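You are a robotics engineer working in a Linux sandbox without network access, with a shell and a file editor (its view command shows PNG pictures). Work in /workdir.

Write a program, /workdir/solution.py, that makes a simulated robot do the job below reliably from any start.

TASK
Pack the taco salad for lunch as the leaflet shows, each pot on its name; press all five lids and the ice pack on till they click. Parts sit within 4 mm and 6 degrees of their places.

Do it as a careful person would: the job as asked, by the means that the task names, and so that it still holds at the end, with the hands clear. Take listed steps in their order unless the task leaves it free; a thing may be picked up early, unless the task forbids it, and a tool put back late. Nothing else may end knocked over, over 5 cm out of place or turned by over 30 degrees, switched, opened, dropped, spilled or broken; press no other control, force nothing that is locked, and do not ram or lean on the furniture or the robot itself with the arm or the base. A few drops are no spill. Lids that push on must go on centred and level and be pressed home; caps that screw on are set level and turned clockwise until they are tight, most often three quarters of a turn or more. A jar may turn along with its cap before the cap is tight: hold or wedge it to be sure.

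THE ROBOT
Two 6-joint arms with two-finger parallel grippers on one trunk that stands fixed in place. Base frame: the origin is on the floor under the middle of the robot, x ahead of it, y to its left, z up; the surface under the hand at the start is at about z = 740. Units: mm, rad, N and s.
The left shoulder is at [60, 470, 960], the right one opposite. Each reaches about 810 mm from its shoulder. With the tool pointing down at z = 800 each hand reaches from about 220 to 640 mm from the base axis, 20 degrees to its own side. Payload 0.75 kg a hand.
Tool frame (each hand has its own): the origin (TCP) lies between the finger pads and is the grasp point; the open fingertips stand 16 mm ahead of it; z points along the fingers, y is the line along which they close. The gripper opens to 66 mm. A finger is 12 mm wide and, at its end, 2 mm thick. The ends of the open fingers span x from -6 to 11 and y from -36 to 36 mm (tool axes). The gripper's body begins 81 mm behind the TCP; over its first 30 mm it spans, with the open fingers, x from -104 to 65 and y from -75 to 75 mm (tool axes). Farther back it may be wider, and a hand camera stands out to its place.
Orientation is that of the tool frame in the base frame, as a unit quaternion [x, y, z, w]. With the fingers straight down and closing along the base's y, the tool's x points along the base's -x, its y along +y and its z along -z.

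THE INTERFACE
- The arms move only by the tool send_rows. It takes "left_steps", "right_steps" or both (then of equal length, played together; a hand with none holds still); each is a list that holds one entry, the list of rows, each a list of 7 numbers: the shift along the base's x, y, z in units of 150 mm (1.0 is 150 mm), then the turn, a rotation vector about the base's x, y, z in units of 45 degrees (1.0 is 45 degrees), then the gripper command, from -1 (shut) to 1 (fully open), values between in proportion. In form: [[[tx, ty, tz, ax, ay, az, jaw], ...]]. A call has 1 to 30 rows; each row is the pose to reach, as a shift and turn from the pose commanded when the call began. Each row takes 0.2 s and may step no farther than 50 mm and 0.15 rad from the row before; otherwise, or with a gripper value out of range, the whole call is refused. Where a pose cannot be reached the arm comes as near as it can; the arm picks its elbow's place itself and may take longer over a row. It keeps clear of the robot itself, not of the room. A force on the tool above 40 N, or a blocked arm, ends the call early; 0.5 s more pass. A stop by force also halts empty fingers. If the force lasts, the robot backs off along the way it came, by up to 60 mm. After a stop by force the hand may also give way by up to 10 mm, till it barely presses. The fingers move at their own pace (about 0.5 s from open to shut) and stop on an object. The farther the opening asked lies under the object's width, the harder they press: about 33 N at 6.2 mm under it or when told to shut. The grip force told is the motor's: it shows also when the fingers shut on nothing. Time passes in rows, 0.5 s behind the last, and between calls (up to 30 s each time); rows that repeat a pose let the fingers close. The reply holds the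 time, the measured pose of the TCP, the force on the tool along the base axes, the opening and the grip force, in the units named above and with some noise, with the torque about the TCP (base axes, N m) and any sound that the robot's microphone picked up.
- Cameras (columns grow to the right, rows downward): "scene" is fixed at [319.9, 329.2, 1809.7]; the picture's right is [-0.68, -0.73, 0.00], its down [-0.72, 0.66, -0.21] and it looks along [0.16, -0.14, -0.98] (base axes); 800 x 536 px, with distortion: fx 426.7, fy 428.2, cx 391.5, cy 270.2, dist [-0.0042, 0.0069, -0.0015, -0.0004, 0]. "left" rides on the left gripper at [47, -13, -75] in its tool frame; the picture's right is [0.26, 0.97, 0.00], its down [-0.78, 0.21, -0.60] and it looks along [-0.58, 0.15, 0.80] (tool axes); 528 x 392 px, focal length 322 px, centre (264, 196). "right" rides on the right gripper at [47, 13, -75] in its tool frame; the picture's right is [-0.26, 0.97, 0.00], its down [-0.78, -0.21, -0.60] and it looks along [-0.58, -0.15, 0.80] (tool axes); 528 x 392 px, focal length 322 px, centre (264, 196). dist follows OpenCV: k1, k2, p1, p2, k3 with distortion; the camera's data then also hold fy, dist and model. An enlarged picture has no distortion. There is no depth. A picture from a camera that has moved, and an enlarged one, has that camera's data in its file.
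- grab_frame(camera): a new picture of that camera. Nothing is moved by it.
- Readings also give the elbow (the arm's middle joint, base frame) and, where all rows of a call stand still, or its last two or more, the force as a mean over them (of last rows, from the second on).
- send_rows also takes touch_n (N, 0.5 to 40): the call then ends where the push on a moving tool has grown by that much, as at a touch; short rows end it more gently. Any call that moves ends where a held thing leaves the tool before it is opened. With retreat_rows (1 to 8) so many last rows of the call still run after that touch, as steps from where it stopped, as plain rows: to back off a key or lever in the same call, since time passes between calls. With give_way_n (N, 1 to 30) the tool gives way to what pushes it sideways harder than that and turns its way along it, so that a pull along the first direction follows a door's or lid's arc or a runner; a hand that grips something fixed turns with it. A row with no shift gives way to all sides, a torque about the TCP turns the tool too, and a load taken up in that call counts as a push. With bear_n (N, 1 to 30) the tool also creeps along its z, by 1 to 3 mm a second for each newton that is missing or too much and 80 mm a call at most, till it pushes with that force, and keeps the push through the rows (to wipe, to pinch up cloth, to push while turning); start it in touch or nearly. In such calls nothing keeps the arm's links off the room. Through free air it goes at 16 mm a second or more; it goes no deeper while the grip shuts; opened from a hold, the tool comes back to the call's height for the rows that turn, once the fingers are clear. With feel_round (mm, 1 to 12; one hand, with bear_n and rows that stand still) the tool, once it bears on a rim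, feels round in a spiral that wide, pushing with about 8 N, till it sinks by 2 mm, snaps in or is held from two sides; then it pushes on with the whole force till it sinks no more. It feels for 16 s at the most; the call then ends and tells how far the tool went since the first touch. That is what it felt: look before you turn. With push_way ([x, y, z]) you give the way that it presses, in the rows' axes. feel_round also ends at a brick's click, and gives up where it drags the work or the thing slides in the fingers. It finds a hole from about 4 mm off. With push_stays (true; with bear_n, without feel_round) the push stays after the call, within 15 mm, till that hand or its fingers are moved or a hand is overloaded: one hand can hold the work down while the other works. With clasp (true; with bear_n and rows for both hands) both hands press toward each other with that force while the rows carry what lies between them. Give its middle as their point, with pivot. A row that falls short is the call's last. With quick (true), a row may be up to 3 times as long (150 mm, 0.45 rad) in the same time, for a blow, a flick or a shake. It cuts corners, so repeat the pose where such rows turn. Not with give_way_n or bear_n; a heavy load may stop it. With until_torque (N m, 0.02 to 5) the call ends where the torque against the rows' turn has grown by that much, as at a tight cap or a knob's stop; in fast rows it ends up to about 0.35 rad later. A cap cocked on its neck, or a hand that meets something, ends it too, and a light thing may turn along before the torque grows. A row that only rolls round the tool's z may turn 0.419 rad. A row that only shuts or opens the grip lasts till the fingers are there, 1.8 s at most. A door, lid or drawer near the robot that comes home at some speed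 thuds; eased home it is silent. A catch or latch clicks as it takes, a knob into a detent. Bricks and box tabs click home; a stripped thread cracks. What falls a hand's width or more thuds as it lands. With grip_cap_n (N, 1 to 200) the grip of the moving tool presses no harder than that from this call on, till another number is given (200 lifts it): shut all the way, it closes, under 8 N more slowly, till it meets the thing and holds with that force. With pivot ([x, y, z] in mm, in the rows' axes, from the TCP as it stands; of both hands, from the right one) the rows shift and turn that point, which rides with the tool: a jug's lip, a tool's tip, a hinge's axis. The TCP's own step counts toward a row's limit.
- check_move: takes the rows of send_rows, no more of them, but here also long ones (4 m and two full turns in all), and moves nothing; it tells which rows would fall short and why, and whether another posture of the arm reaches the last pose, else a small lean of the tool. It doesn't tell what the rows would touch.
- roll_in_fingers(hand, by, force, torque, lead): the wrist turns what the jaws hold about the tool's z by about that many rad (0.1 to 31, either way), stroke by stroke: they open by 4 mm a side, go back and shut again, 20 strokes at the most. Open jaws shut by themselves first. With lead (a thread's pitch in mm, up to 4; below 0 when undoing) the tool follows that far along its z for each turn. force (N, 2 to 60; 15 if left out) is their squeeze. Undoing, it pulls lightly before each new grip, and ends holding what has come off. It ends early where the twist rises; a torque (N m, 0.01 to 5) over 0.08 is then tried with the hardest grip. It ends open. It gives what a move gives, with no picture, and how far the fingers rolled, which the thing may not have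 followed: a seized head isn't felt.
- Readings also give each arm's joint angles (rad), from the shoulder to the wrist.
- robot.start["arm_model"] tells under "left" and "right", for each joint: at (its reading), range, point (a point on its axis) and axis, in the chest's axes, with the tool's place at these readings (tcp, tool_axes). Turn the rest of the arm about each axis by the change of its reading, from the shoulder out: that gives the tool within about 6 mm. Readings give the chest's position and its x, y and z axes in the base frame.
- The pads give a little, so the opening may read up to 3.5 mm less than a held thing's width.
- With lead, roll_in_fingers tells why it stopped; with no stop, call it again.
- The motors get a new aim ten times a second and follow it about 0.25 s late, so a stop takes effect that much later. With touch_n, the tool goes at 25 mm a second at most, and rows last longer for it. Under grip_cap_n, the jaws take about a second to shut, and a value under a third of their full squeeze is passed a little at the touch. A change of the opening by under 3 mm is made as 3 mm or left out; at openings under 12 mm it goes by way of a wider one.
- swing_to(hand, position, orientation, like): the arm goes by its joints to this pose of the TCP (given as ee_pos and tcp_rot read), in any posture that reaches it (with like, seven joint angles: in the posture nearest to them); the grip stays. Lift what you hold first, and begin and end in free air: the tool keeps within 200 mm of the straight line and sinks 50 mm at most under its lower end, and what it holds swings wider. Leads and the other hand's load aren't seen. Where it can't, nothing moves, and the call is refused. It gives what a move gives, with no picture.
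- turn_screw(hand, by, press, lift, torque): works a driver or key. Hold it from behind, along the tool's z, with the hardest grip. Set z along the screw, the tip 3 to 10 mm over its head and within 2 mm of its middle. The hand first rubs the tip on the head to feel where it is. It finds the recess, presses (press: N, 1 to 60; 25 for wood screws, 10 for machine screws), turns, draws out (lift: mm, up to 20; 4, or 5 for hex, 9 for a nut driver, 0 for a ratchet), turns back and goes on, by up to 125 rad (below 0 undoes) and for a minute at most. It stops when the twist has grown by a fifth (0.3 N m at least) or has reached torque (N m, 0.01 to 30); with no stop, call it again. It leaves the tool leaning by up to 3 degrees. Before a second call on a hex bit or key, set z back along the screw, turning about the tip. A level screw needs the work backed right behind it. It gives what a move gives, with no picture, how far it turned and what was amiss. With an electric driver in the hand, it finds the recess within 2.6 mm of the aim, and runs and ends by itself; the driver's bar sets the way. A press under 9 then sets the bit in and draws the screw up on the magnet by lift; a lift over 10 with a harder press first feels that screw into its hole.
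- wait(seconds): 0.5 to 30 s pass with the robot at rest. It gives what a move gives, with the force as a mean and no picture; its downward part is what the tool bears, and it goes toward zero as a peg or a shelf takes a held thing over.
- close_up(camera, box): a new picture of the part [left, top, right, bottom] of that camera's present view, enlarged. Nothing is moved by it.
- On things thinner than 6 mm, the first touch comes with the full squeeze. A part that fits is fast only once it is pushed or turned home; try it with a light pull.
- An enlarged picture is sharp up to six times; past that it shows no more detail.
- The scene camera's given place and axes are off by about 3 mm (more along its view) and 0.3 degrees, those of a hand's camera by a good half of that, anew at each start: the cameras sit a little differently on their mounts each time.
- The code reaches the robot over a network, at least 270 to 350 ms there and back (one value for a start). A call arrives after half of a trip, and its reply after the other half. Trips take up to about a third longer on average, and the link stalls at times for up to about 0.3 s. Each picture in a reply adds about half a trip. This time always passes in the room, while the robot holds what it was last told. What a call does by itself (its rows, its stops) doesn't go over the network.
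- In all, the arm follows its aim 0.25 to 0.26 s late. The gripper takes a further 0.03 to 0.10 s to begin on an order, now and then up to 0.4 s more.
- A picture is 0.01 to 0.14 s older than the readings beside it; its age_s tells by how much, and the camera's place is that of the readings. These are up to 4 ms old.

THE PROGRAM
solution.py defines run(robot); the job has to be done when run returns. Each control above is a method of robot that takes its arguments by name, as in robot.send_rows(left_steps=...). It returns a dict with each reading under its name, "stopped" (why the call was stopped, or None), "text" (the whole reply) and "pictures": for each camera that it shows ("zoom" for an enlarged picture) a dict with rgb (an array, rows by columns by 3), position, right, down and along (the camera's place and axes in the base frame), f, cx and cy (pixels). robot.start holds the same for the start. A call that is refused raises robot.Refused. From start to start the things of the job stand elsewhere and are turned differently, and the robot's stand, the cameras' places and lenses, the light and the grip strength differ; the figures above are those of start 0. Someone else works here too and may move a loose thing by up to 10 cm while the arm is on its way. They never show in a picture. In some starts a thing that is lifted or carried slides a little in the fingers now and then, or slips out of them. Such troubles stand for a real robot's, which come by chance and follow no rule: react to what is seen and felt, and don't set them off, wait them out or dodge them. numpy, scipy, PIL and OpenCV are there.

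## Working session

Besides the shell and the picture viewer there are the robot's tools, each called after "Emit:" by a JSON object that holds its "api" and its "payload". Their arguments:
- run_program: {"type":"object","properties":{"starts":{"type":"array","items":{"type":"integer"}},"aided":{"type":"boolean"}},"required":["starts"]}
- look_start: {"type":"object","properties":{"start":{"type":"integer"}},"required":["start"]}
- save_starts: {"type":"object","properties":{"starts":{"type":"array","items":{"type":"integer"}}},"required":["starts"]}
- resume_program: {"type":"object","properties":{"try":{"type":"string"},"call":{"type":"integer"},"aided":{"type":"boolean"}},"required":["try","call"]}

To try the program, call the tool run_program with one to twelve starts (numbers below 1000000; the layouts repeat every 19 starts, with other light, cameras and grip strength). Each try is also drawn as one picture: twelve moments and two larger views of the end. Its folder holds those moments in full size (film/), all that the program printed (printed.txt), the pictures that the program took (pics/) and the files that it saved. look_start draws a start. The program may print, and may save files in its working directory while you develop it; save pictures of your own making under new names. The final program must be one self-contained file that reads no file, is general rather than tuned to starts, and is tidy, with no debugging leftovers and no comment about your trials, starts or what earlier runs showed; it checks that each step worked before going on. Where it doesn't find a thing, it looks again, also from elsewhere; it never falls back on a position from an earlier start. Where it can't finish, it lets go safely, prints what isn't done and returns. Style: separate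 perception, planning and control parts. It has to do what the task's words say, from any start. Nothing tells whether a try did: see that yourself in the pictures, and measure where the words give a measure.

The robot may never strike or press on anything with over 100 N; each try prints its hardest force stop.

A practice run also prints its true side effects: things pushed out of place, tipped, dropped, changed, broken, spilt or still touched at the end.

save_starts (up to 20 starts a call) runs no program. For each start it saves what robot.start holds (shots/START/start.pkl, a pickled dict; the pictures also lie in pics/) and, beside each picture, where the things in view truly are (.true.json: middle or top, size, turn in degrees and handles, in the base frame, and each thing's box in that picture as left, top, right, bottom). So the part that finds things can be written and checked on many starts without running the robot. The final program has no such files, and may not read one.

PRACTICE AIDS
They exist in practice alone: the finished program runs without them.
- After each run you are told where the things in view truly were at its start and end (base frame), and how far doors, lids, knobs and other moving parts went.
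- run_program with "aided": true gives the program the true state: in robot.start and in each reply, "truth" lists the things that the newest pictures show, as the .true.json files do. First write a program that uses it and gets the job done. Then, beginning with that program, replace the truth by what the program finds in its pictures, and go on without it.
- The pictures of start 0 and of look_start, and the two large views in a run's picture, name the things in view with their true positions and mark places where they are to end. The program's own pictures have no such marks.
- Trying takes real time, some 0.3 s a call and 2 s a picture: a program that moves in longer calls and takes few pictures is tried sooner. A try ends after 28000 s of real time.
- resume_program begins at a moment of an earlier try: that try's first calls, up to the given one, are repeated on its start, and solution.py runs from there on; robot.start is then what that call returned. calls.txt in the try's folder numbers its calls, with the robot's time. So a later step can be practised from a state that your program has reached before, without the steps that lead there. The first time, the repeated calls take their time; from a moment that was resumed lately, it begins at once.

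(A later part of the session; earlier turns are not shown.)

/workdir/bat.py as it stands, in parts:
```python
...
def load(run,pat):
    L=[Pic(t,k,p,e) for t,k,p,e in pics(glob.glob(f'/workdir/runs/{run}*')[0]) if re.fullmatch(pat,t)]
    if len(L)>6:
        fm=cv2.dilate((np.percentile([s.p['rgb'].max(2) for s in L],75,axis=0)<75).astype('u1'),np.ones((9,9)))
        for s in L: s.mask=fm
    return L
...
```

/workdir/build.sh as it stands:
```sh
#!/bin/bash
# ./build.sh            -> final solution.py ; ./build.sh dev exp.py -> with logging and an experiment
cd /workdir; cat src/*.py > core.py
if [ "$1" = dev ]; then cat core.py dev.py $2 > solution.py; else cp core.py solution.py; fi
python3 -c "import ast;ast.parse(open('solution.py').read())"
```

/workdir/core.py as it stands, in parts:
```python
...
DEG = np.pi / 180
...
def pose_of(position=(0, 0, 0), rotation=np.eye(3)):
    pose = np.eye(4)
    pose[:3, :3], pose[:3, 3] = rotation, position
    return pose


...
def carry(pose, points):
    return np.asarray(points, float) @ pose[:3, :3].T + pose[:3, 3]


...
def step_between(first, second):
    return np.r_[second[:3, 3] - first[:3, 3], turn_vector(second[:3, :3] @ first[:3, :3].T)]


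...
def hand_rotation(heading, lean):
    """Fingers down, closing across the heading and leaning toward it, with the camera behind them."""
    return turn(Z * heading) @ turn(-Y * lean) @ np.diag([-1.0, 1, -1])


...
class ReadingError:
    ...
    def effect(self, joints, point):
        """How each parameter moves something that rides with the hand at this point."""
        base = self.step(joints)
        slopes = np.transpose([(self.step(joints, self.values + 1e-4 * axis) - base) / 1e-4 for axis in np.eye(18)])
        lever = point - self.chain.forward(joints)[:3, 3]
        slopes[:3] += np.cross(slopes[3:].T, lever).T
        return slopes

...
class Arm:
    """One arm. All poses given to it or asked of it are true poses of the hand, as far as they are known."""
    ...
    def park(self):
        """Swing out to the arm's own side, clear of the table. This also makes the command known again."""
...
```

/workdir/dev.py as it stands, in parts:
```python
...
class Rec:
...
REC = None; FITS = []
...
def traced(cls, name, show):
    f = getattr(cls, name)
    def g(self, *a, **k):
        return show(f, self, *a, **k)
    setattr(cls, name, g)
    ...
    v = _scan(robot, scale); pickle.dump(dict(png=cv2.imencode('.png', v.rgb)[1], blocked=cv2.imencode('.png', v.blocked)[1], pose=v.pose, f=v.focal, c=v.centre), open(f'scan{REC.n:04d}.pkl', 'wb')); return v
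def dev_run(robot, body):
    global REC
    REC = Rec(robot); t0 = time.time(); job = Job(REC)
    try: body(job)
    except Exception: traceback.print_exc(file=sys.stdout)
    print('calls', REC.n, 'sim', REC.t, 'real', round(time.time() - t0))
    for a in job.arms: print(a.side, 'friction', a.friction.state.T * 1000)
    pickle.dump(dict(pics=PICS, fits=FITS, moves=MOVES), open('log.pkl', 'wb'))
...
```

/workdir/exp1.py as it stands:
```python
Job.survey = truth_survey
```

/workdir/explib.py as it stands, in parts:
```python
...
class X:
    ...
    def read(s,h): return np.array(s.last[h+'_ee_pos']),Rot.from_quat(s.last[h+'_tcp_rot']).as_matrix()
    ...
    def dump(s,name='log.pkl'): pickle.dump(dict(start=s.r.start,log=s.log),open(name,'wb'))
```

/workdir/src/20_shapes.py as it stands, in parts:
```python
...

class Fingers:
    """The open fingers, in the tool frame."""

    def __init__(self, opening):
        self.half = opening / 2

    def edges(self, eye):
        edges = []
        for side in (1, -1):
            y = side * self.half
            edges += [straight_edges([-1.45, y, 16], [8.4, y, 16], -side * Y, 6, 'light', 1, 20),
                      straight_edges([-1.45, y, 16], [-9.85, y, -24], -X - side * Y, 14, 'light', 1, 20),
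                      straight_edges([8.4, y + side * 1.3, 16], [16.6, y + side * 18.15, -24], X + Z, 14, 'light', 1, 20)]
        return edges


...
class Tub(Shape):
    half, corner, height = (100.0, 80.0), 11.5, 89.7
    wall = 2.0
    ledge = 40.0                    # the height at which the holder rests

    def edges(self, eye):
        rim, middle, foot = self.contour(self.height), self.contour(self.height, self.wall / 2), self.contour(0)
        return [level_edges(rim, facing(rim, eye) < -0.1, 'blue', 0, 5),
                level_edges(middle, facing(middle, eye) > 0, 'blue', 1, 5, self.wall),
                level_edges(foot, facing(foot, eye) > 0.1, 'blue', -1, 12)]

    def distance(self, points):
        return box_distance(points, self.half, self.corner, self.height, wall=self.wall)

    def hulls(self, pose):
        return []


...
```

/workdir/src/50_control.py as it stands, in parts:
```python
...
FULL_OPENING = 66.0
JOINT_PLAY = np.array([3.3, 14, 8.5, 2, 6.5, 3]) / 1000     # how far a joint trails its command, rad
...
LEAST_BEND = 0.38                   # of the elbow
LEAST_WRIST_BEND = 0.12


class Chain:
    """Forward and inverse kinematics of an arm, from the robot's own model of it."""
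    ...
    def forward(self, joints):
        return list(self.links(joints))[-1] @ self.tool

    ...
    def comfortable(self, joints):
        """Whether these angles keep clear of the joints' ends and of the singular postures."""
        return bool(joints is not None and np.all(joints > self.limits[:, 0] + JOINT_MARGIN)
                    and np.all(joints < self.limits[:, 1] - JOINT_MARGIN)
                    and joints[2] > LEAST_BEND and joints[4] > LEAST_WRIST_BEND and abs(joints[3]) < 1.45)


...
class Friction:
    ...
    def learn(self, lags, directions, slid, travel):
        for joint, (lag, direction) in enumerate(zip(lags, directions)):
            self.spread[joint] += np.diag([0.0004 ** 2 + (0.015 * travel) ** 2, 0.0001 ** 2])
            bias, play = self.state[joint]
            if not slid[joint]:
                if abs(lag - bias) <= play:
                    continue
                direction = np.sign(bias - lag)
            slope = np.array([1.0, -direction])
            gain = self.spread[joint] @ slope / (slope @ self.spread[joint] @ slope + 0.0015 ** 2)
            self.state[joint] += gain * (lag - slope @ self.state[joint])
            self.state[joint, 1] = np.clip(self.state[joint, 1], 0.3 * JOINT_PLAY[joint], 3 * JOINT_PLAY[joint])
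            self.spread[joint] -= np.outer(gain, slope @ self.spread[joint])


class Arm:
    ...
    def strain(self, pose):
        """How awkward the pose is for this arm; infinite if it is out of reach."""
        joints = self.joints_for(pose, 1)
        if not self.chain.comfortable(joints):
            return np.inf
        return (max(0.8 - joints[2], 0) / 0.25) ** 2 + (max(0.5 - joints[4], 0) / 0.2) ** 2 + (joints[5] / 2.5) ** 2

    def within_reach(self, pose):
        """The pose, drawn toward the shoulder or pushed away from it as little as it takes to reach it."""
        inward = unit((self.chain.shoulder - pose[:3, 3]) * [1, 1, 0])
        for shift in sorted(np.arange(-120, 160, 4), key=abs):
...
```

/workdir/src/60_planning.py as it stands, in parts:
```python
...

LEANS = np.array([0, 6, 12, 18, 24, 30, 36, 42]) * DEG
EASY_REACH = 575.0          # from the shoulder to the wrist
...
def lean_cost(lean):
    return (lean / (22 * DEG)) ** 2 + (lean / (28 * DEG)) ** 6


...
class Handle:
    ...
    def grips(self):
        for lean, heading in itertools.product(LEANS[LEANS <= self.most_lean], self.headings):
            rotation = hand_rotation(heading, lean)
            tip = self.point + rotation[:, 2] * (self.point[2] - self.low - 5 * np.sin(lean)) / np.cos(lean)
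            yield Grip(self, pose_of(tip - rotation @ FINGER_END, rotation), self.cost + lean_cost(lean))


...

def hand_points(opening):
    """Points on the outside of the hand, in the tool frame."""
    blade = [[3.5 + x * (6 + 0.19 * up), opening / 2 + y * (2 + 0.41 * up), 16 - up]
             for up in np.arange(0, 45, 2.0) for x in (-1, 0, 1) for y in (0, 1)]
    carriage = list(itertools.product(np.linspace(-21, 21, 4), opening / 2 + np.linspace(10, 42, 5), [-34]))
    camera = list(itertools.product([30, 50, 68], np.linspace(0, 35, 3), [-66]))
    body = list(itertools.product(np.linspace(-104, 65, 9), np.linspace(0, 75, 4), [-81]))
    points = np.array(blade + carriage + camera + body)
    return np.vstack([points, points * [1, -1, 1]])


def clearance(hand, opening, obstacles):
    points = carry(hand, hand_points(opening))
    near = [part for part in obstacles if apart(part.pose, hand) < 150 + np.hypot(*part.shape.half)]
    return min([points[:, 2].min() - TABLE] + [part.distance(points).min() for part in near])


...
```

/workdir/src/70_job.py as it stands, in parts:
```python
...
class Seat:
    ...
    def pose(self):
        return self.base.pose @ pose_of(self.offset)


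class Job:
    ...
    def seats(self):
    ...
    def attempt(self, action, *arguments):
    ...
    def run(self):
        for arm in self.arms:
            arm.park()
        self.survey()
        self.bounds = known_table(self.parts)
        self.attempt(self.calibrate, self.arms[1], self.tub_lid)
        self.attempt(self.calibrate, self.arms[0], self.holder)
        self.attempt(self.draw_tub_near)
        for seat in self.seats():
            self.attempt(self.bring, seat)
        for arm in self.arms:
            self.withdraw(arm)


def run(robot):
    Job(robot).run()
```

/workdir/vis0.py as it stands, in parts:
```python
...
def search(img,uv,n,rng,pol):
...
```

Emit:
{"api": "run_program", "payload": {"starts": [16], "aided": true}}

```text
start 16: the program ran to its end; ended at 365 s after 170 calls; force stops 0; side effects: none; picture: runs/010_start16/film.png
truly, at the start (base frame, mm): salad tub middle [470.0, 52.0, 785.0], turned -89.0 degrees; pot holder middle [554.0, 283.0, 759.0], turned -88.0 degrees; mince pot middle [273.0, 201.0, 766.0], turned 22.0 degrees; bean pot middle [281.0, 337.0, 768.0], turned -16.0 degrees; tomato pot middle [354.0, 331.0, 768.0], turned -69.0 degrees; cheese pot middle [421.0, 216.0, 768.0], turned -130.0 degrees; travel fork middle [312.0, -163.0, 752.0], turned -87.0 degrees; pot lid middle [395.0, -116.0, 753.0], turned -87.0 degrees; pot lid middle [399.0, -188.0, 753.0], turned -87.0 degrees; pot lid middle [403.0, -260.0, 753.0], turned -87.0 degrees; pot lid middle [416.0, -335.0, 753.0], turned -66.0 degrees; tub lid middle [562.0, -204.0, 751.0], turned -93.0 degrees; ice pack middle [321.0, -309.0, 758.0], turned -87.0 degrees; prep board middle [356.0, -227.0, 743.0], turned -87.0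 degrees; prep board middle [360.0, 300.0, 743.0], turned -90.0 degrees
truly, at the end (base frame, mm): salad tub middle [335.0, 44.0, 785.0], turned -89.0 degrees; pot holder middle [335.0, 43.0, 793.0], turned -90.0 degrees; mince pot middle [273.0, 201.0, 766.0], turned 22.0 degrees; bean pot middle [281.0, 337.0, 768.0], turned -16.0 degrees; tomato pot middle [354.0, 331.0, 768.0], turned -69.0 degrees; cheese pot middle [421.0, 216.0, 768.0], turned -130.0 degrees; travel fork middle [312.0, -163.0, 752.0], turned -87.0 degrees; pot lid middle [395.0, -116.0, 753.0], turned -87.0 degrees; pot lid middle [399.0, -188.0, 753.0], turned -87.0 degrees; pot lid middle [403.0, -260.0, 753.0], turned -87.0 degrees; pot lid middle [416.0, -335.0, 753.0], turned -66.0 degrees; tub lid middle [562.0, -204.0, 751.0], turned -93.0 degrees; ice pack middle [321.0, -309.0, 758.0], turned -87.0 degrees; prep board middle [360.0, 300.0, 743.0], turned -90.0 degrees; prep board middle [356.0, -227.0, 743.0], turned -87.0 degrees
4/99 [-4.49 -4.44 -0.49 -0.01 -0.02  0.  ]
   #137 fit Pot 90/97 [-2.7  -3.81  1.1  -0.3   0.02 -0.  ]
   #140 fit Pot 31/89 [-5.42 -0.04  3.25  0.01 -0.    0.  ]
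   #140 fit Pot 83/86 [-3.2  -0.32 -0.45  0.3   0.21  0.  ]
  #142 l set z 807.6 err [-1.32  0.64 -1.11  0.01  0.06  0.02] F [ 0.4  0.9 -1.8]
  #143 l set z 812.0 err [ 0.38 -0.46  3.28 -0.29 -0.23 -0.19] F [-0.9  2.6 -1. ]
  #144 l set z 808.9 err [-0.02 -0.46  0.19 -0.12  0.01  0.32] F [-0.3  1.2 -1.3]
  #145 l low z 798.9 err [ 0.2  -0.24 -0.08  0.11  0.05  0.07] F [-0.4  1.2 -1. ]
   #146 TEXT left hand out of reach, approached as far as the arm can: row 4 (row 4: the arm would meet the robot's body; short by 3.0 mm and 0.0 rad)
the left arm stopped: out of reach
  #148 l low z 826.7 err [-2.18  4.33 -5.17  0.58  0.56  0.07] F [ 0.5  0.7 -1.6]
#152 t 328 PLAN mince pot [273.0 201.0 745.0 yaw 22.0 tilt 0.0] left cost 0.7 lean 6 pt (0, 0, 34) head -53 stop False cpu 0.3
   #154 fit Pot 37/97 [-5.69 -5.42  0.08 -0.01 -0.03  0.  ]
   #154 fit Pot 94/96 [  4.58  -3.52   1.28   3.23 -17.17   0.  ]
#154 t 333 PLAN mince pot [277.6 197.5 746.3 yaw 22.0 tilt 17.5] left cost 0.7 lean 6 pt (0, 0, 34) head -85 stop False cpu 0.3
   #156 fit Pot 41/99 [-4.2  -4.23 -1.31  0.01  0.01 -0.  ]
   #156 fit Pot 91/97 [-3.07 -3.43  1.22 -0.22 -0.03 -0.  ]
   #159 fit Pot 30/90 [-4.64  0.02  3.52 -0.02 -0.09  0.  ]
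   #159 fit Pot 85/87 [-2.   -0.39 -0.08  0.27  0.03  0.  ]
  #161 l set z 809.3 err [ 1.21 -0.02  0.13 -0.17 -0.11  0.33] F [-0.4  0.4 -0.2]
  #162 l set z 809.0 err [-0.49  0.88 -0.16  0.22  0.06 -0.11] F [ 0.1  0.8  0.2]
  #163 l low z 796.8 err [-0.07 -0.3  -2.28  0.15  0.16  0.09] F [ 1.4 -0.4 -1. ]
   #164 TEXT left hand out of reach, approached as far as the arm can: row 3 (row 3: the arm would meet the robot's body; short by 5.0 mm and 0.0 rad)
the left arm stopped: out of reach
  #166 l low z 828.3 err [-1.07  0.63 -2.38  0.21  0.51 -0.24] F [ 0.5  0.6  0.1]
Traceback (most recent call last):
  File "solution.py", line 1633, in dev_run
    try: body(job)
         ~~~~^^^^^
  File "solution.py", line 1566, in run
    self.attempt(self.bring, seat)
    ~~~~~~~~~~~~^^^^^^^^^^^^^^^^^^
  File "solution.py", line 1555, in attempt
    raise Trouble('no')
<run_path>.Trouble: no
calls 170 sim 364.3 real 357
left friction [[ -8.18   1.98  11.12   4.21  -4.5  -10.83]
 [  2.02  10.81   5.58   3.01   3.4    2.08]]
right friction [[ 1.78  3.55  4.22 -3.23 -1.24  1.42]
 [ 3.45  7.46  2.55  1.98  1.97  3.53]]
```

```bash
cd /workdir && sed -n 14,125p runs/010_start16/printed.txt | cut -c1-170
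```

```text
   #22 fit Holder 153/230 [ 5.86 -0.28  0.64 -0.06  0.04 -0.1 ]
#22 TUB [470.0 52.0 740.0 yaw -89.0 tilt 0.0] -> [331.8 37.9 740.0 yaw -89.0 tilt 0.0]
   #24 fit Tub 91/99 [-0.76 -4.22 -1.02 -0.01  0.07 -0.02]
   #27 fit Tub 13/46 [-1.49 -2.14  9.69 -0.03 -0.05 -1.3 ]
   #27 fit Tub 12/59 [ 0.87 -0.04  0.9  -8.71  5.19  0.83]
   #28 fit Tub 20/45 [11.2  -8.49  6.27 -0.02  0.06  2.9 ]
   #28 fit Tub 18/65 [-1.47 -3.75  2.36 -6.2   6.95  0.55]
the tub is not where it was
#33 TUB [535.0 29.0 740.0 yaw -91.0 tilt 0.0] -> [355.8 49.9 740.0 yaw -91.0 tilt 0.0]
   #36 fit Tub 112/117 [-0.94 -5.48 -0.91 -0.01  0.07  0.08]
   #39 fit Tub 29/32 [-0.67  2.61 -1.41 -0.05  0.    0.19]
   #39 fit Tub 31/33 [-0.58  1.81 -1.34 -0.69 -1.27 -0.03]
  #41 l set z 838.5 err [-0.24 -0.82  0.14  0.01 -0.07  0.07] F [-3.8  2.   0.4]
  #42 l low z 830.5 err [-0.05 -0.51  2.    0.14 -0.08  0.  ] F [-5.6  4.6 -0.1]
  #43 l low z 827.1 err [ 0.45 -1.4   0.74 -0.09 -0.19  0.01] F [ 1.6 -1.5  0.4]
  #44 l set z 828.3 err [-0.25 -0.11  1.94  0.14  0.26 -0.  ] F [-0.9  1.3 -0.6]
  #45 l shut -> 2.5
  #47 l low z 828.2 err [ 0.86  1.77 -0.31  0.08  0.06  0.49] F [-0.6  0.1  0. ]
   #52 fit Tub 111/118 [ 4.01  1.63 -1.75  0.08 -0.18  0.59]
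#52 TUB [359.8 51.5 738.3 yaw -90.4 tilt 0.2] -> [330.7 37.1 738.3 yaw -90.4 tilt 0.0]
   #55 fit Tub 80/89 [-1.12  1.11 -3.6   0.    0.04 -0.01]
   #58 fit Tub 42/45 [ 0.55 -0.63  3.1  -0.01  0.    0.18]
   #58 fit Tub 40/43 [ 0.33 -0.47  1.78 -1.72  0.11  0.11]
  #60 l low z 826.9 err [-0.26  0.6   0.71  0.15 -0.04  0.14] F [-0.3  0.7  0.7]
  #61 l low z 827.3 err [ 0.24 -0.2   1.55  0.06  0.04  0.13] F [-1.2  3.7  0.4]
  #62 l shut -> 2.5
  #63 l low z 827.1 err [ 2.26  1.26 -0.2   0.34 -0.05  0.48] F [ 0.8  0.7  0.7]
   #68 fit Tub 88/94 [ 3.05  3.15  0.2   0.23 -0.02  0.9 ]
#68 TUB [333.8 40.2 738.5 yaw -89.5 tilt 0.2] -> False
#68 t 163 PLAN holder [554.0 283.0 740.0 yaw -88.0 tilt 0.0] left cost 0.5 lean 0 pt (0, 0, 26) head -88 stop False cpu 0.0
   #70 fit Tub 88/93 [-0.31 -0.41 -0.08  0.1  -0.02 -0.03]
   #72 fit GHolder1 223/224 [-0.28  0.32  0.32  0.05 -0.   -0.01]
   #72 fit GHolder1 223/224 [-0.28  0.32  0.33  0.07 -0.   -0.01]
   #75 fit GHolder1 117/125 [-0.45 -1.02 -0.36  0.02 -0.    0.03]
   #75 fit GHolder1 117/125 [-0.47 -1.03 -0.35 -0.01 -0.02  0.05]
  #77 l set z 770.7 err [-1.86  2.35 -1.78  0.12  0.21  0.02] F [ 1.3 -1.4 -0.7]
  #78 l set z 772.1 err [-0.96  1.65 -0.39  0.12  0.22  0.08] F [-2.6  1.6 -0.2]
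  #79 l set z 772.1 err [-0.76  0.85 -0.39  0.12  0.06  0.01] F [-3.9  0.6  0.6]
  #80 l low z 763.5 err [ 0.64  0.36  1.4  -0.03  0.05  0.03] F [-1.8  0.7  0.7]
  #81 l low z 761.7 err [ 0.93 -0.03  1.21 -0.1  -0.19  0.05] F [ 2.6 -1.4  0.7]
  #82 l shut -> 11.2
   #84 fit Holder 22/25 [ 0.57  0.07  0.24 -0.02 -0.34 -0.11]
  #85 l low z 820.3 err [-1.25  0.47 -1.41  0.08  0.19 -0.18] F [-0.6  0.3 -2.5]
   #88 fit Holder 21/24 [ 0.11 -0.07 -0.    0.04  0.07  0.12]
   #91 fit Holder 21/23 [ 0.04 -0.05  0.04  0.03  0.04  0.07]
  #92 l set z 851.0 err [ 0.53  0.38 -1.45  0.36  0.12 -0.  ] F [-0.2  0.1 -1.2]
  #93 l set z 851.4 err [ 0.44 -0.42 -1.05  0.2   0.13  0.08] F [ 1.3 -3.5 -0.5]
  #94 l set z 851.6 err [ 0.54 -1.02 -0.85 -0.13 -0.03  0.09] F [ 2.7 -4.4 -0.9]
  #95 l set z 850.8 err [-0.17  0.08 -1.65 -0.05  0.04  0.01] F [ 2.6 -4.9 -2. ]
  #96 l low z 845.6 err [ 0.73  0.09  0.8   0.2  -0.05 -0.04] F [-0.1  1.2  0.1]
  #97 l low z 839.1 err [ 0.83 -1.   -0.5   0.05  0.11  0.15] F [-0.2  0.2 -0.3]
  #98 l low z 832.9 err [ 1.43 -1.79 -0.2  -0.11 -0.07  0.18] F [-0.9  1.1 -0.5]
  #99 l low z 826.6 err [ 1.02 -1.28 -0.29  0.07  0.08  0.21] F [ 0.8 -1.3 -0.8]
  #100 l low z 820.8 err [ 0.62 -0.47  0.2   0.07  0.07  0.08] F [ 0.3 -0.8 -1.1]
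  #101 l low z 815.0 err [ 0.11  0.34  0.21  0.16  0.13  0.11] F [-1.   2.8 -0.6]
  #102 l low z 810.3 err [ 0.21 -0.25  1.3  -0.16 -0.04 -0.18] F [-1.   1.9 -0.3]
  #103 l low z 803.2 err [ 0.1   0.66 -1.09  0.18 -0.06  0.02] F [-2.1  0.8 -0.1]
  #104 l low z 797.5 err [ 0.   -0.74  0.3  -0.05  0.01  0.12] F [-1.3  1.5 -1. ]
  #105 l low z 793.2 err [ 0.2  -0.93  1.48 -0.06 -0.16 -0.18] F [-1.9  2.7 -1. ]
LEFT holder -6.52
  #108 l low z 834.0 err [ 0.33 -0.76  0.58 -0.22 -0.07 -0.2 ] F [ 0.6 -2.5 -2.3]
   #112 fit Tub 84/90 [ 2.57 -0.51 -3.95  0.14 -0.02  0.02]
   #113 fit GHolder1 212/224 [-1.62  0.59  3.87  0.07 -0.02 -0.11]
   #113 fit GHolder1 212/224 [-1.62  0.58  3.91  0.12  0.14 -0.1 ]
SEAT holder [-1.34 -0.36 -2.66 -0.07  0.   -0.29]
#113 t 249 PLAN mince pot [273.0 201.0 745.0 yaw 22.0 tilt 0.0] left cost 0.7 lean 6 pt (0, 0, 34) head -53 stop False cpu 0.3
   #115 fit Pot 35/97 [-4.46 -8.07 -3.2   0.01 -0.01 -0.  ]
   #115 fit Pot 93/96 [  4.93  -2.97   1.43   3.31 -17.25  -0.  ]
#115 t 255 PLAN mince pot [277.9 198.0 746.4 yaw 22.0 tilt 17.6] left cost 0.7 lean 6 pt (0, 0, 34) head -85 stop False cpu 0.3
   #117 fit Pot 46/99 [-4.98 -5.01 -1.3  -0.01 -0.02  0.  ]
   #117 fit Pot 91/97 [-3.46 -4.25  0.91 -0.41  0.13 -0.  ]
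   #120 fit Pot 34/92 [-4.54  0.23  3.77  0.02 -0.02 -0.  ]
   #120 fit Pot 85/88 [-2.03 -0.17 -0.03  0.35 -0.07  0.  ]
  #122 l set z 807.9 err [-1.41  0.3  -1.14 -0.08  0.4  -0.17] F [ 0.5 -0.5 -1.7]
  #123 l set z 811.6 err [-0.   -0.4   2.55 -0.35  0.    0.04] F [-0.9  0.7 -0.3]
  #124 l set z 806.9 err [-0.8  -0.19 -2.14  0.25  0.05 -0.03] F [ 0.   1.9 -0.3]
  #125 l set z 809.1 err [ 1.21 -0.79  0.05 -0.16 -0.38  0.01] F [ 1.7 -2.7 -0.9]
  #126 l low z 798.4 err [ 0.61  1.42 -0.77  0.07  0.12  0.23] F [ 1.3  0.4  1.2]
   #127 TEXT left hand out of reach, approached as far as the arm can: row 3 (row 3: the arm would meet the robot's body; short by 4.0 mm and 0.0 rad)
the left arm stopped: out of reach
  #129 l low z 828.4 err [ 0.93  1.04 -3.38  0.51  0.19  0.07] F [ 0.3  0.2 -1. ]
#133 t 290 PLAN mince pot [273.0 201.0 745.0 yaw 22.0 tilt 0.0] left cost 0.7 lean 6 pt (0, 0, 34) head -53 stop False cpu 0.3
   #135 fit Pot 39/97 [-5.34 -7.58 -1.66  0.01 -0.01 -0.  ]
   #135 fit Pot 92/95 [  4.65  -3.15   1.3    3.32 -17.26  -0.  ]
#135 t 295 PLAN mince pot [277.6 197.8 746.3 yaw 22.0 tilt 17.6] left cost 0.7 lean 6 pt (0, 0, 34) head -85 stop False cpu 0.3
   #137 fit Pot 44/99 [-4.49 -4.44 -0.49 -0.01 -0.02  0.  ]
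   #137 fit Pot 90/97 [-2.7  -3.81  1.1  -0.3   0.02 -0.  ]
   #140 fit Pot 31/89 [-5.42 -0.04  3.25  0.01 -0.    0.  ]
   #140 fit Pot 83/86 [-3.2  -0.32 -0.45  0.3   0.21  0.  ]
  #142 l set z 807.6 err [-1.32  0.64 -1.11  0.01  0.06  0.02] F [ 0.4  0.9 -1.8]
  #143 l set z 812.0 err [ 0.38 -0.46  3.28 -0.29 -0.23 -0.19] F [-0.9  2.6 -1. ]
  #144 l set z 808.9 err [-0.02 -0.46  0.19 -0.12  0.01  0.32] F [-0.3  1.2 -1.3]
  #145 l low z 798.9 err [ 0.2  -0.24 -0.08  0.11  0.05  0.07] F [-0.4  1.2 -1. ]
   #146 TEXT left hand out of reach, approached as far as the arm can: row 4 (row 4: the arm would meet the robot's body; short by 3.0 mm and 0.0 rad)
the left arm stopped: out of reach
  #148 l low z 826.7 err [-2.18  4.33 -5.17  0.58  0.56  0.07] F [ 0.5  0.7 -1.6]
#152 t 328 PLAN mince pot [273.0 201.0 745.0 yaw 22.0 tilt 0.0] left cost 0.7 lean 6 pt (0, 0, 34) head -53 stop False cpu 0.3
   #154 fit Pot 37/97 [-5.69 -5.42  0.08 -0.01 -0.03  0.  ]
   #154 fit Pot 94/96 [  4.58  -3.52   1.28   3.23 -17.17   0.  ]
#154 t 333 PLAN mince pot [277.6 197.5 746.3 yaw 22.0 tilt 17.5] left cost 0.7 lean 6 pt (0, 0, 34) head -85 stop False cpu 0.3
   #156 fit Pot 41/99 [-4.2  -4.23 -1.31  0.01  0.01 -0.  ]
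   #156 fit Pot 91/97 [-3.07 -3.43  1.22 -0.22 -0.03 -0.  ]
   #159 fit Pot 30/90 [-4.64  0.02  3.52 -0.02 -0.09  0.  ]
   #159 fit Pot 85/87 [-2.   -0.39 -0.08  0.27  0.03  0.  ]
  #161 l set z 809.3 err [ 1.21 -0.02  0.13 -0.17 -0.11  0.33] F [-0.4  0.4 -0.2]
  #162 l set z 809.0 err [-0.49  0.88 -0.16  0.22  0.06 -0.11] F [ 0.1  0.8  0.2]
  #163 l low z 796.8 err [-0.07 -0.3  -2.28  0.15  0.16  0.09] F [ 1.4 -0.4 -1. ]
   #164 TEXT left hand out of reach, approached as far as the arm can: row 3 (row 3: the arm would meet the robot's body; short by 5.0 mm and 0.0 rad)
the left arm stopped: out of reach
  #166 l low z 828.3 err [-1.07  0.63 -2.38  0.21  0.51 -0.24] F [ 0.5  0.6  0.1]
Traceback (most recent call last):
  File "solution.py", line 1633, in dev_run
```

```bash
cd /workdir
sed -i 's/ledge = 40.0 /ledge = 34.0 /' src/20_shapes.py
cat > exp2.py <<'EOF'
import re
def run(robot):
    arms=[Arm(robot,s) for s in('left','right')]
    for a in arms: a.park()
    first=True
    for a,y in((arms[0],200),(arms[0],50),(arms[0],350),(arms[1],-200)):
      for z in (760,800,850):
        out=[]
        for h in (-135,-90,-45,0,45,90,135):
            xs=np.arange(330,150,-6)
            steps=[step_between(a.command,pose_of([x,y,z],hand_rotation(h*DEG,0)))/np.repeat([150,45*DEG],3) for x in xs]
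            try: r=robot.check_move(**{a.side+'_steps':[[[*map(float,s),1.] for s in steps]]})
            except Exception as e: out.append('refused'); print(e); continue
            if first: print(r['text'][:1500]); print(list(r)); first=False
            m=re.search(r'rows? (\d+)[^a-z]*([a-z \']*)',r['text']); out.append((h,int(xs[int(m.group(1))-1]),m.group(2)[-12:]) if m else (h,None))
        print(a.side,y,z,out)
EOF
./build.sh dev exp2.py
```

```text
(no output)
```

Emit:
{"api": "run_program", "payload": {"starts": [16]}}

```text
start 16: the program ran to its end; ended at 28 s after 86 calls; force stops 0; side effects: none; picture: runs/011_start16/film.png
truly, at the start (base frame, mm): salad tub middle [470.0, 52.0, 785.0], turned -89.0 degrees; pot holder middle [554.0, 283.0, 759.0], turned -88.0 degrees; mince pot middle [273.0, 201.0, 766.0], turned 22.0 degrees; bean pot middle [281.0, 337.0, 768.0], turned -16.0 degrees; tomato pot middle [354.0, 331.0, 768.0], turned -69.0 degrees; cheese pot middle [421.0, 216.0, 768.0], turned -130.0 degrees; travel fork middle [312.0, -163.0, 752.0], turned -87.0 degrees; pot lid middle [395.0, -116.0, 753.0], turned -87.0 degrees; pot lid middle [399.0, -188.0, 753.0], turned -87.0 degrees; pot lid middle [403.0, -260.0, 753.0], turned -87.0 degrees; pot lid middle [416.0, -335.0, 753.0], turned -66.0 degrees; tub lid middle [562.0, -204.0, 751.0], turned -93.0 degrees; ice pack middle [321.0, -309.0, 758.0], turned -87.0 degrees; prep board middle [356.0, -227.0, 743.0], turned -87.0 degrees; prep board middle [360.0, 300.0, 743.0], turned -90.0 degrees
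truly, at the end (base frame, mm): salad tub middle [470.0, 52.0, 785.0], turned -89.0 degrees; pot holder middle [554.0, 283.0, 759.0], turned -88.0 degrees; mince pot middle [273.0, 201.0, 766.0], turned 22.0 degrees; bean pot middle [281.0, 337.0, 768.0], turned -16.0 degrees; tomato pot middle [354.0, 331.0, 768.0], turned -69.0 degrees; cheese pot middle [421.0, 216.0, 768.0], turned -130.0 degrees; travel fork middle [312.0, -163.0, 752.0], turned -87.0 degrees; pot lid middle [395.0, -116.0, 753.0], turned -87.0 degrees; pot lid middle [399.0, -188.0, 753.0], turned -87.0 degrees; pot lid middle [403.0, -260.0, 753.0], turned -87.0 degrees; pot lid middle [416.0, -335.0, 753.0], turned -66.0 degrees; tub lid middle [562.0, -204.0, 751.0], turned -93.0 degrees; ice pack middle [321.0, -309.0, 758.0], turned -87.0 degrees; prep board middle [360.0, 300.0, 743.0], turned -90.0 degrees; prep board middle [356.0, -227.0, 743.0], turned -87.0 degrees
left hand would fall short: row 16, 17, 18, 19, 20, 21, 22, 23, 24, 25, 26, 27, 28, 29, 30 (row 16: the arm would meet the robot's body; short by 4.0 mm and 0.0 rad; no clear posture reaches the last pose from here)
['stopped', 'text', 'left hand would fall short', 'pictures']
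left 200 760 [(-135, 240, 'row '), (-90, 246, 'row '), (-45, 234, 'row '), (0, 228, 'row '), (45, 234, 'row '), (90, 246, 'row '), (135, 330, 'row ')]
left 200 800 [(-135, 228, 'row '), (-90, 228, 'row '), (-45, 222, 'row '), (0, 192, 'row '), (45, 222, 'row '), (90, 228, 'row '), (135, 330, 'row ')]
left 200 850 [(-135, 198, 'row '), (-90, 210, 'row '), (-45, 204, 'row '), (0, 180, 'row '), (45, 204, 'row '), (90, 210, 'row '), (135, 330, 'row ')]
left 50 760 [(-135, 240, 'row '), (-90, 246, 'row '), (-45, 234, 'row '), (0, 228, 'row '), (45, 234, 'row '), (90, 246, 'row '), (135, 330, 'row ')]
left 50 800 [(-135, 228, 'row '), (-90, 228, 'row '), (-45, 228, 'row '), (0, 192, 'row '), (45, 222, 'row '), (90, 228, 'row '), (135, 330, 'row ')]
left 50 850 [(-135, 198, 'row '), (-90, 210, 'row '), (-45, 204, 'row '), (0, 180, 'row '), (45, 204, 'row '), (90, 210, 'row '), (135, 330, 'row ')]
left 350 760 [(-135, 240, 'row '), (-90, 246, 'row '), (-45, 234, 'row '), (0, 234, 'row '), (45, 234, 'row '), (90, 246, 'row '), (135, 246, 'row ')]
left 350 800 [(-135, 228, 'row '), (-90, 228, 'row '), (-45, 228, 'row '), (0, 192, 'row '), (45, 228, 'row '), (90, 228, 'row '), (135, 228, 'row ')]
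left 350 850 [(-135, 198, 'row '), (-90, 210, 'row '), (-45, 204, 'row '), (0, 180, 'row '), (45, 204, 'row '), (90, 210, 'row '), (135, 198, 'row ')]
right -200 760 [(-135, 330, 'row '), (-90, 246, 'row '), (-45, 234, 'row '), (0, 228, 'row '), (45, 234, 'row '), (90, 246, 'row '), (135, 240, 'row ')]
right -200 800 [(-135, 330, 'row '), (-90, 228, 'row '), (-45, 222, 'row '), (0, 192, 'row '), (45, 222, 'row '), (90, 228, 'row '), (135, 228, 'row ')]
right -200 850 [(-135, 330, 'row '), (-90, 210, 'row '), (-45, 204, 'row '), (0, 180, 'row '), (45, 204, 'row '), (90, 210, 'row '), (135, 198, 'row ')]
```

```bash
cd /workdir
python3 - <<'EOF'
import re
def sub(path, old, new, count=1):
    s=open(path).read(); assert old in s, (path, old); open(path,'w').write(s.replace(old,new,count))
# hand points move to shapes
s=open('src/60_planning.py').read()
hp=s[s.index("def hand_points"):s.index("def clearance")]
open('src/60_planning.py','w').write(s.replace(hp,''))
sub('src/20_shapes.py','class Fingers:',hp+'class Fingers:')
sub('src/50_control.py',"LEAST_WRIST_BEND = 0.12\n","LEAST_WRIST_BEND = 0.12\nSTAND_FRONT, STAND_TOP = 180.0, 865.0       # of the robot's own stand, which the hand has to keep off\nOPEN_HAND = hand_points(FULL_OPENING)\n")
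sub('src/50_control.py',"""        if not self.chain.comfortable(joints):
            return np.inf
""","""        if not self.chain.comfortable(joints):
            return np.inf
        if pose[0, 3] < STAND_FRONT + 150:
            points = carry(self.chain.forward(joints), OPEN_HAND)
            if np.any((points[:, 0] < STAND_FRONT) & (points[:, 2] < STAND_TOP)):
                return np.inf
""")
sub('src/50_control.py',"0.3 * JOINT_PLAY[joint], 3 * JOINT_PLAY[joint]","0.1 * JOINT_PLAY[joint], 3 * JOINT_PLAY[joint]")
sub('src/60_planning.py',"LEANS = np.array([0, 6, 12, 18, 24, 30, 36, 42]) * DEG","LEANS = np.arange(-18, 43, 6) * DEG")
sub('src/60_planning.py',"    return (lean / (22 * DEG)) ** 2 + (lean / (28 * DEG)) ** 6","    return (lean / (22 * DEG)) ** 2 + (lean / (28 * DEG)) ** 6 + 2 * (lean < 0)")
sub('src/60_planning.py',"self.low - 5 * np.sin(lean))","self.low - 5 * abs(np.sin(lean)))")
sub('src/70_job.py',"""        self.attempt(self.draw_tub_near)
        for seat in self.seats():
            self.attempt(self.bring, seat)
""","""        self.attempt(self.draw_tub_near)
        self.pack()

    def pack(self):
        for seat in self.seats():
            if seat.part.base is None:
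                self.attempt(self.bring, seat)
""")
sub('dev.py',"def dev_run(robot, body):","""class _P(pickle.Pickler):
    def persistent_id(s, o): return 'robot' if o is REC else o.__name__ if isinstance(o, type) and globals().get(o.__name__) is o else None
class _U(pickle.Unpickler):
    def persistent_load(s, k): return REC if k == 'robot' else globals()[k]
def _attempt(f, s, *a):
    _P(open(f'ck{REC.n}.pkl', 'wb')).dump(s); print(f'CHECKPOINT {REC.n}'); return f(s, *a)
traced(Job, 'attempt', _attempt)
RESUME = None
def dev_run(robot, body):""")
sub('dev.py',"REC = Rec(robot); t0 = time.time(); job = Job(REC)","""REC = Rec(robot); t0 = time.time()
    if RESUME:
        import glob; job = _U(open(glob.glob(f'/workdir/runs/{RESUME[0]}*')[0] + f'/ck{RESUME[1]}.pkl', 'rb')).load(); REC.n = RESUME[1]
        if body is Job.run: body = Job.pack
    else: job = Job(REC)""")
EOF
./build.sh dev exp1.py
```

```text
(no output)
```

Emit:
{"api": "run_program", "payload": {"starts": [16], "aided": true}}

```text
start 16: the program ran to its end; ended at 673 s after 334 calls; force stops 0; side effects: none; picture: runs/012_start16/film.png
truly, at the start (base frame, mm): salad tub middle [470.0, 52.0, 785.0], turned -89.0 degrees; pot holder middle [554.0, 283.0, 759.0], turned -88.0 degrees; mince pot middle [273.0, 201.0, 766.0], turned 22.0 degrees; bean pot middle [281.0, 337.0, 768.0], turned -16.0 degrees; tomato pot middle [354.0, 331.0, 768.0], turned -69.0 degrees; cheese pot middle [421.0, 216.0, 768.0], turned -130.0 degrees; travel fork middle [312.0, -163.0, 752.0], turned -87.0 degrees; pot lid middle [395.0, -116.0, 753.0], turned -87.0 degrees; pot lid middle [399.0, -188.0, 753.0], turned -87.0 degrees; pot lid middle [403.0, -260.0, 753.0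], turned -87.0 degrees; pot lid middle [416.0, -335.0, 753.0], turned -66.0 degrees; tub lid middle [562.0, -204.0, 751.0], turned -93.0 degrees; ice pack middle [321.0, -309.0, 758.0], turned -87.0 degrees; prep board middle [356.0, -227.0, 743.0], turned -87.0 degrees; prep board middle [360.0, 300.0, 743.0], turned -90.0 degrees
truly, at the end (base frame, mm): salad tub middle [346.0, 45.0, 785.0], turned -88.0 degrees; pot holder middle [345.0, 46.0, 793.0], turned -88.0 degrees; mince pot middle [384.0, 101.0, 798.0], turned 22.0 degrees; bean pot middle [387.0, -9.0, 798.0], turned -73.0 degrees; tomato pot middle [300.0, 99.0, 798.0], turned -73.0 degrees; cheese pot middle [304.0, -11.0, 798.0], turned 139.0 degrees; travel fork middle [313.0, -163.0, 752.0], turned -87.0 degrees; pot lid middle [384.0, 102.0, 817.0], turned -86.0 degrees; pot lid middle [384.0, -11.0, 821.0], turned -170.0 degrees; pot lid middle [404.0, -260.0, 753.0], turned -87.0 degrees; pot lid middle [416.0, -335.0, 753.0], turned -67.0 degrees; tub lid middle [562.0, -204.0, 751.0], turned -93.0 degrees; ice pack middle [321.0, -309.0, 758.0], turned -87.0 degrees; prep board middle [360.0, 300.0, 743.0], turned -90.0 degrees; prep board middle [357.0, -226.0, 743.0], turned -87.0 degrees
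.93  2.77  5.35] w 52.4 dq [  1.   8. -18.   3.  11.  -8.]
  #303 r push 11 off [ 0.41 -0.24  5.41  0.32 -0.14 -0.59] F [-1.25 -2.56 10.67] w 52.2 dq [  1.  17. -12.   8.   7.  -9.]
  #304 r push 16 off [ 0.61 -0.44  5.31  0.28 -0.24 -0.58] F [-0.25 -1.11 15.34] w 52.2 dq [  1.  26.  -9.  14.   5. -10.]
  #305 r push 21 off [ 0.62 -0.54  5.21  0.28 -0.24 -0.59] F [  1.18   2.31  20.73] w 52.2 dq [  1.  35.  -6.  18.   5. -10.]
  #306 r push 26 off [ -4.41  -5.03 -18.21  -1.4    1.48  -0.61] F [ 0.67 -0.31 10.19] w 48.8 dq [  1.   8. -13.  11.  10. -10.]
  #307 r push 30 off [ -4.63  -1.64 -23.4   -0.52   0.89  -0.72] F [-5.86 -8.36 25.6 ] w 47.9 dq [ -2.  38.   8.  14. -14.  -8.]
  #308 r push 1 off [ -3.74   0.06 -23.3   -0.32   0.34  -0.26] F [-4.71 -6.89  8.17] w 47.9 dq [ -5.  -2. -13.  -4.  -8.  -4.]
  #310 r low z 841.3 err [-2.34 -0.43 -4.8  -0.37  0.22 -0.07] F [ 4.5  9.3 -0.9]
   #314 fit GHolder7 58/151 [ 2.55  4.42  0.14 -0.09 -0.01  2.86]
the holder is not where it was
#318 t 634 PLAN pot lid [387.7 -14.5 786.5 yaw -163.6 tilt 0.5] left cost 2.4 lean 24 pt (0, 0, 7) head -43 stop False cpu 1.1
   #321 fit GPotLid1 15/52 [  3.27 -12.76   4.23   0.01  -0.    -0.  ]
   #321 fit GPotLid1 20/53 [ -1.18 -16.53   8.12 -10.86   3.16   0.11]
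the pot lid is not where it was
#326 t 653 PLAN pot lid [387.7 -14.5 786.5 yaw -163.6 tilt 0.5] left cost 2.4 lean 24 pt (0, 0, 7) head -43 stop False cpu 1.0
   #329 fit GPotLid1 14/52 [  2.48 -13.16   4.84   0.01   0.    -0.  ]
   #329 fit GPotLid1 23/52 [ 5.08 -8.15  3.81 11.37 -8.91 -0.27]
the pot lid is not where it was
Traceback (most recent call last):
  File "solution.py", line 1655, in dev_run
    try: body(job)
         ~~~~^^^^^
  File "solution.py", line 1571, in run
    self.pack()
    ~~~~~~~~~^^
  File "solution.py", line 1576, in pack
    self.attempt(self.bring, seat)
    ~~~~~~~~~~~~^^^^^^^^^^^^^^^^^^
  File "solution.py", line 1616, in g
    return show(f, self, *a, **k)
  File "solution.py", line 1645, in _attempt
    _P(open(f'ck{REC.n}.pkl', 'wb')).dump(s); print(f'CHECKPOINT {REC.n}'); return f(s, *a)
                                                                                   ~^^^^^^^
  File "solution.py", line 1561, in attempt
    raise Trouble('no')
<run_path>.Trouble: no
calls 334 sim 672.7 real 538
left friction [[-2.75 -3.07  9.55  1.02 -2.2  -6.41]
 [ 2.43 13.03  5.6   1.79  3.31  2.5 ]]
right friction [[-7.5  -3.42  6.51  3.75 -1.14 -7.82]
 [ 2.31 14.22  1.23  2.91  1.19  2.1 ]]
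```

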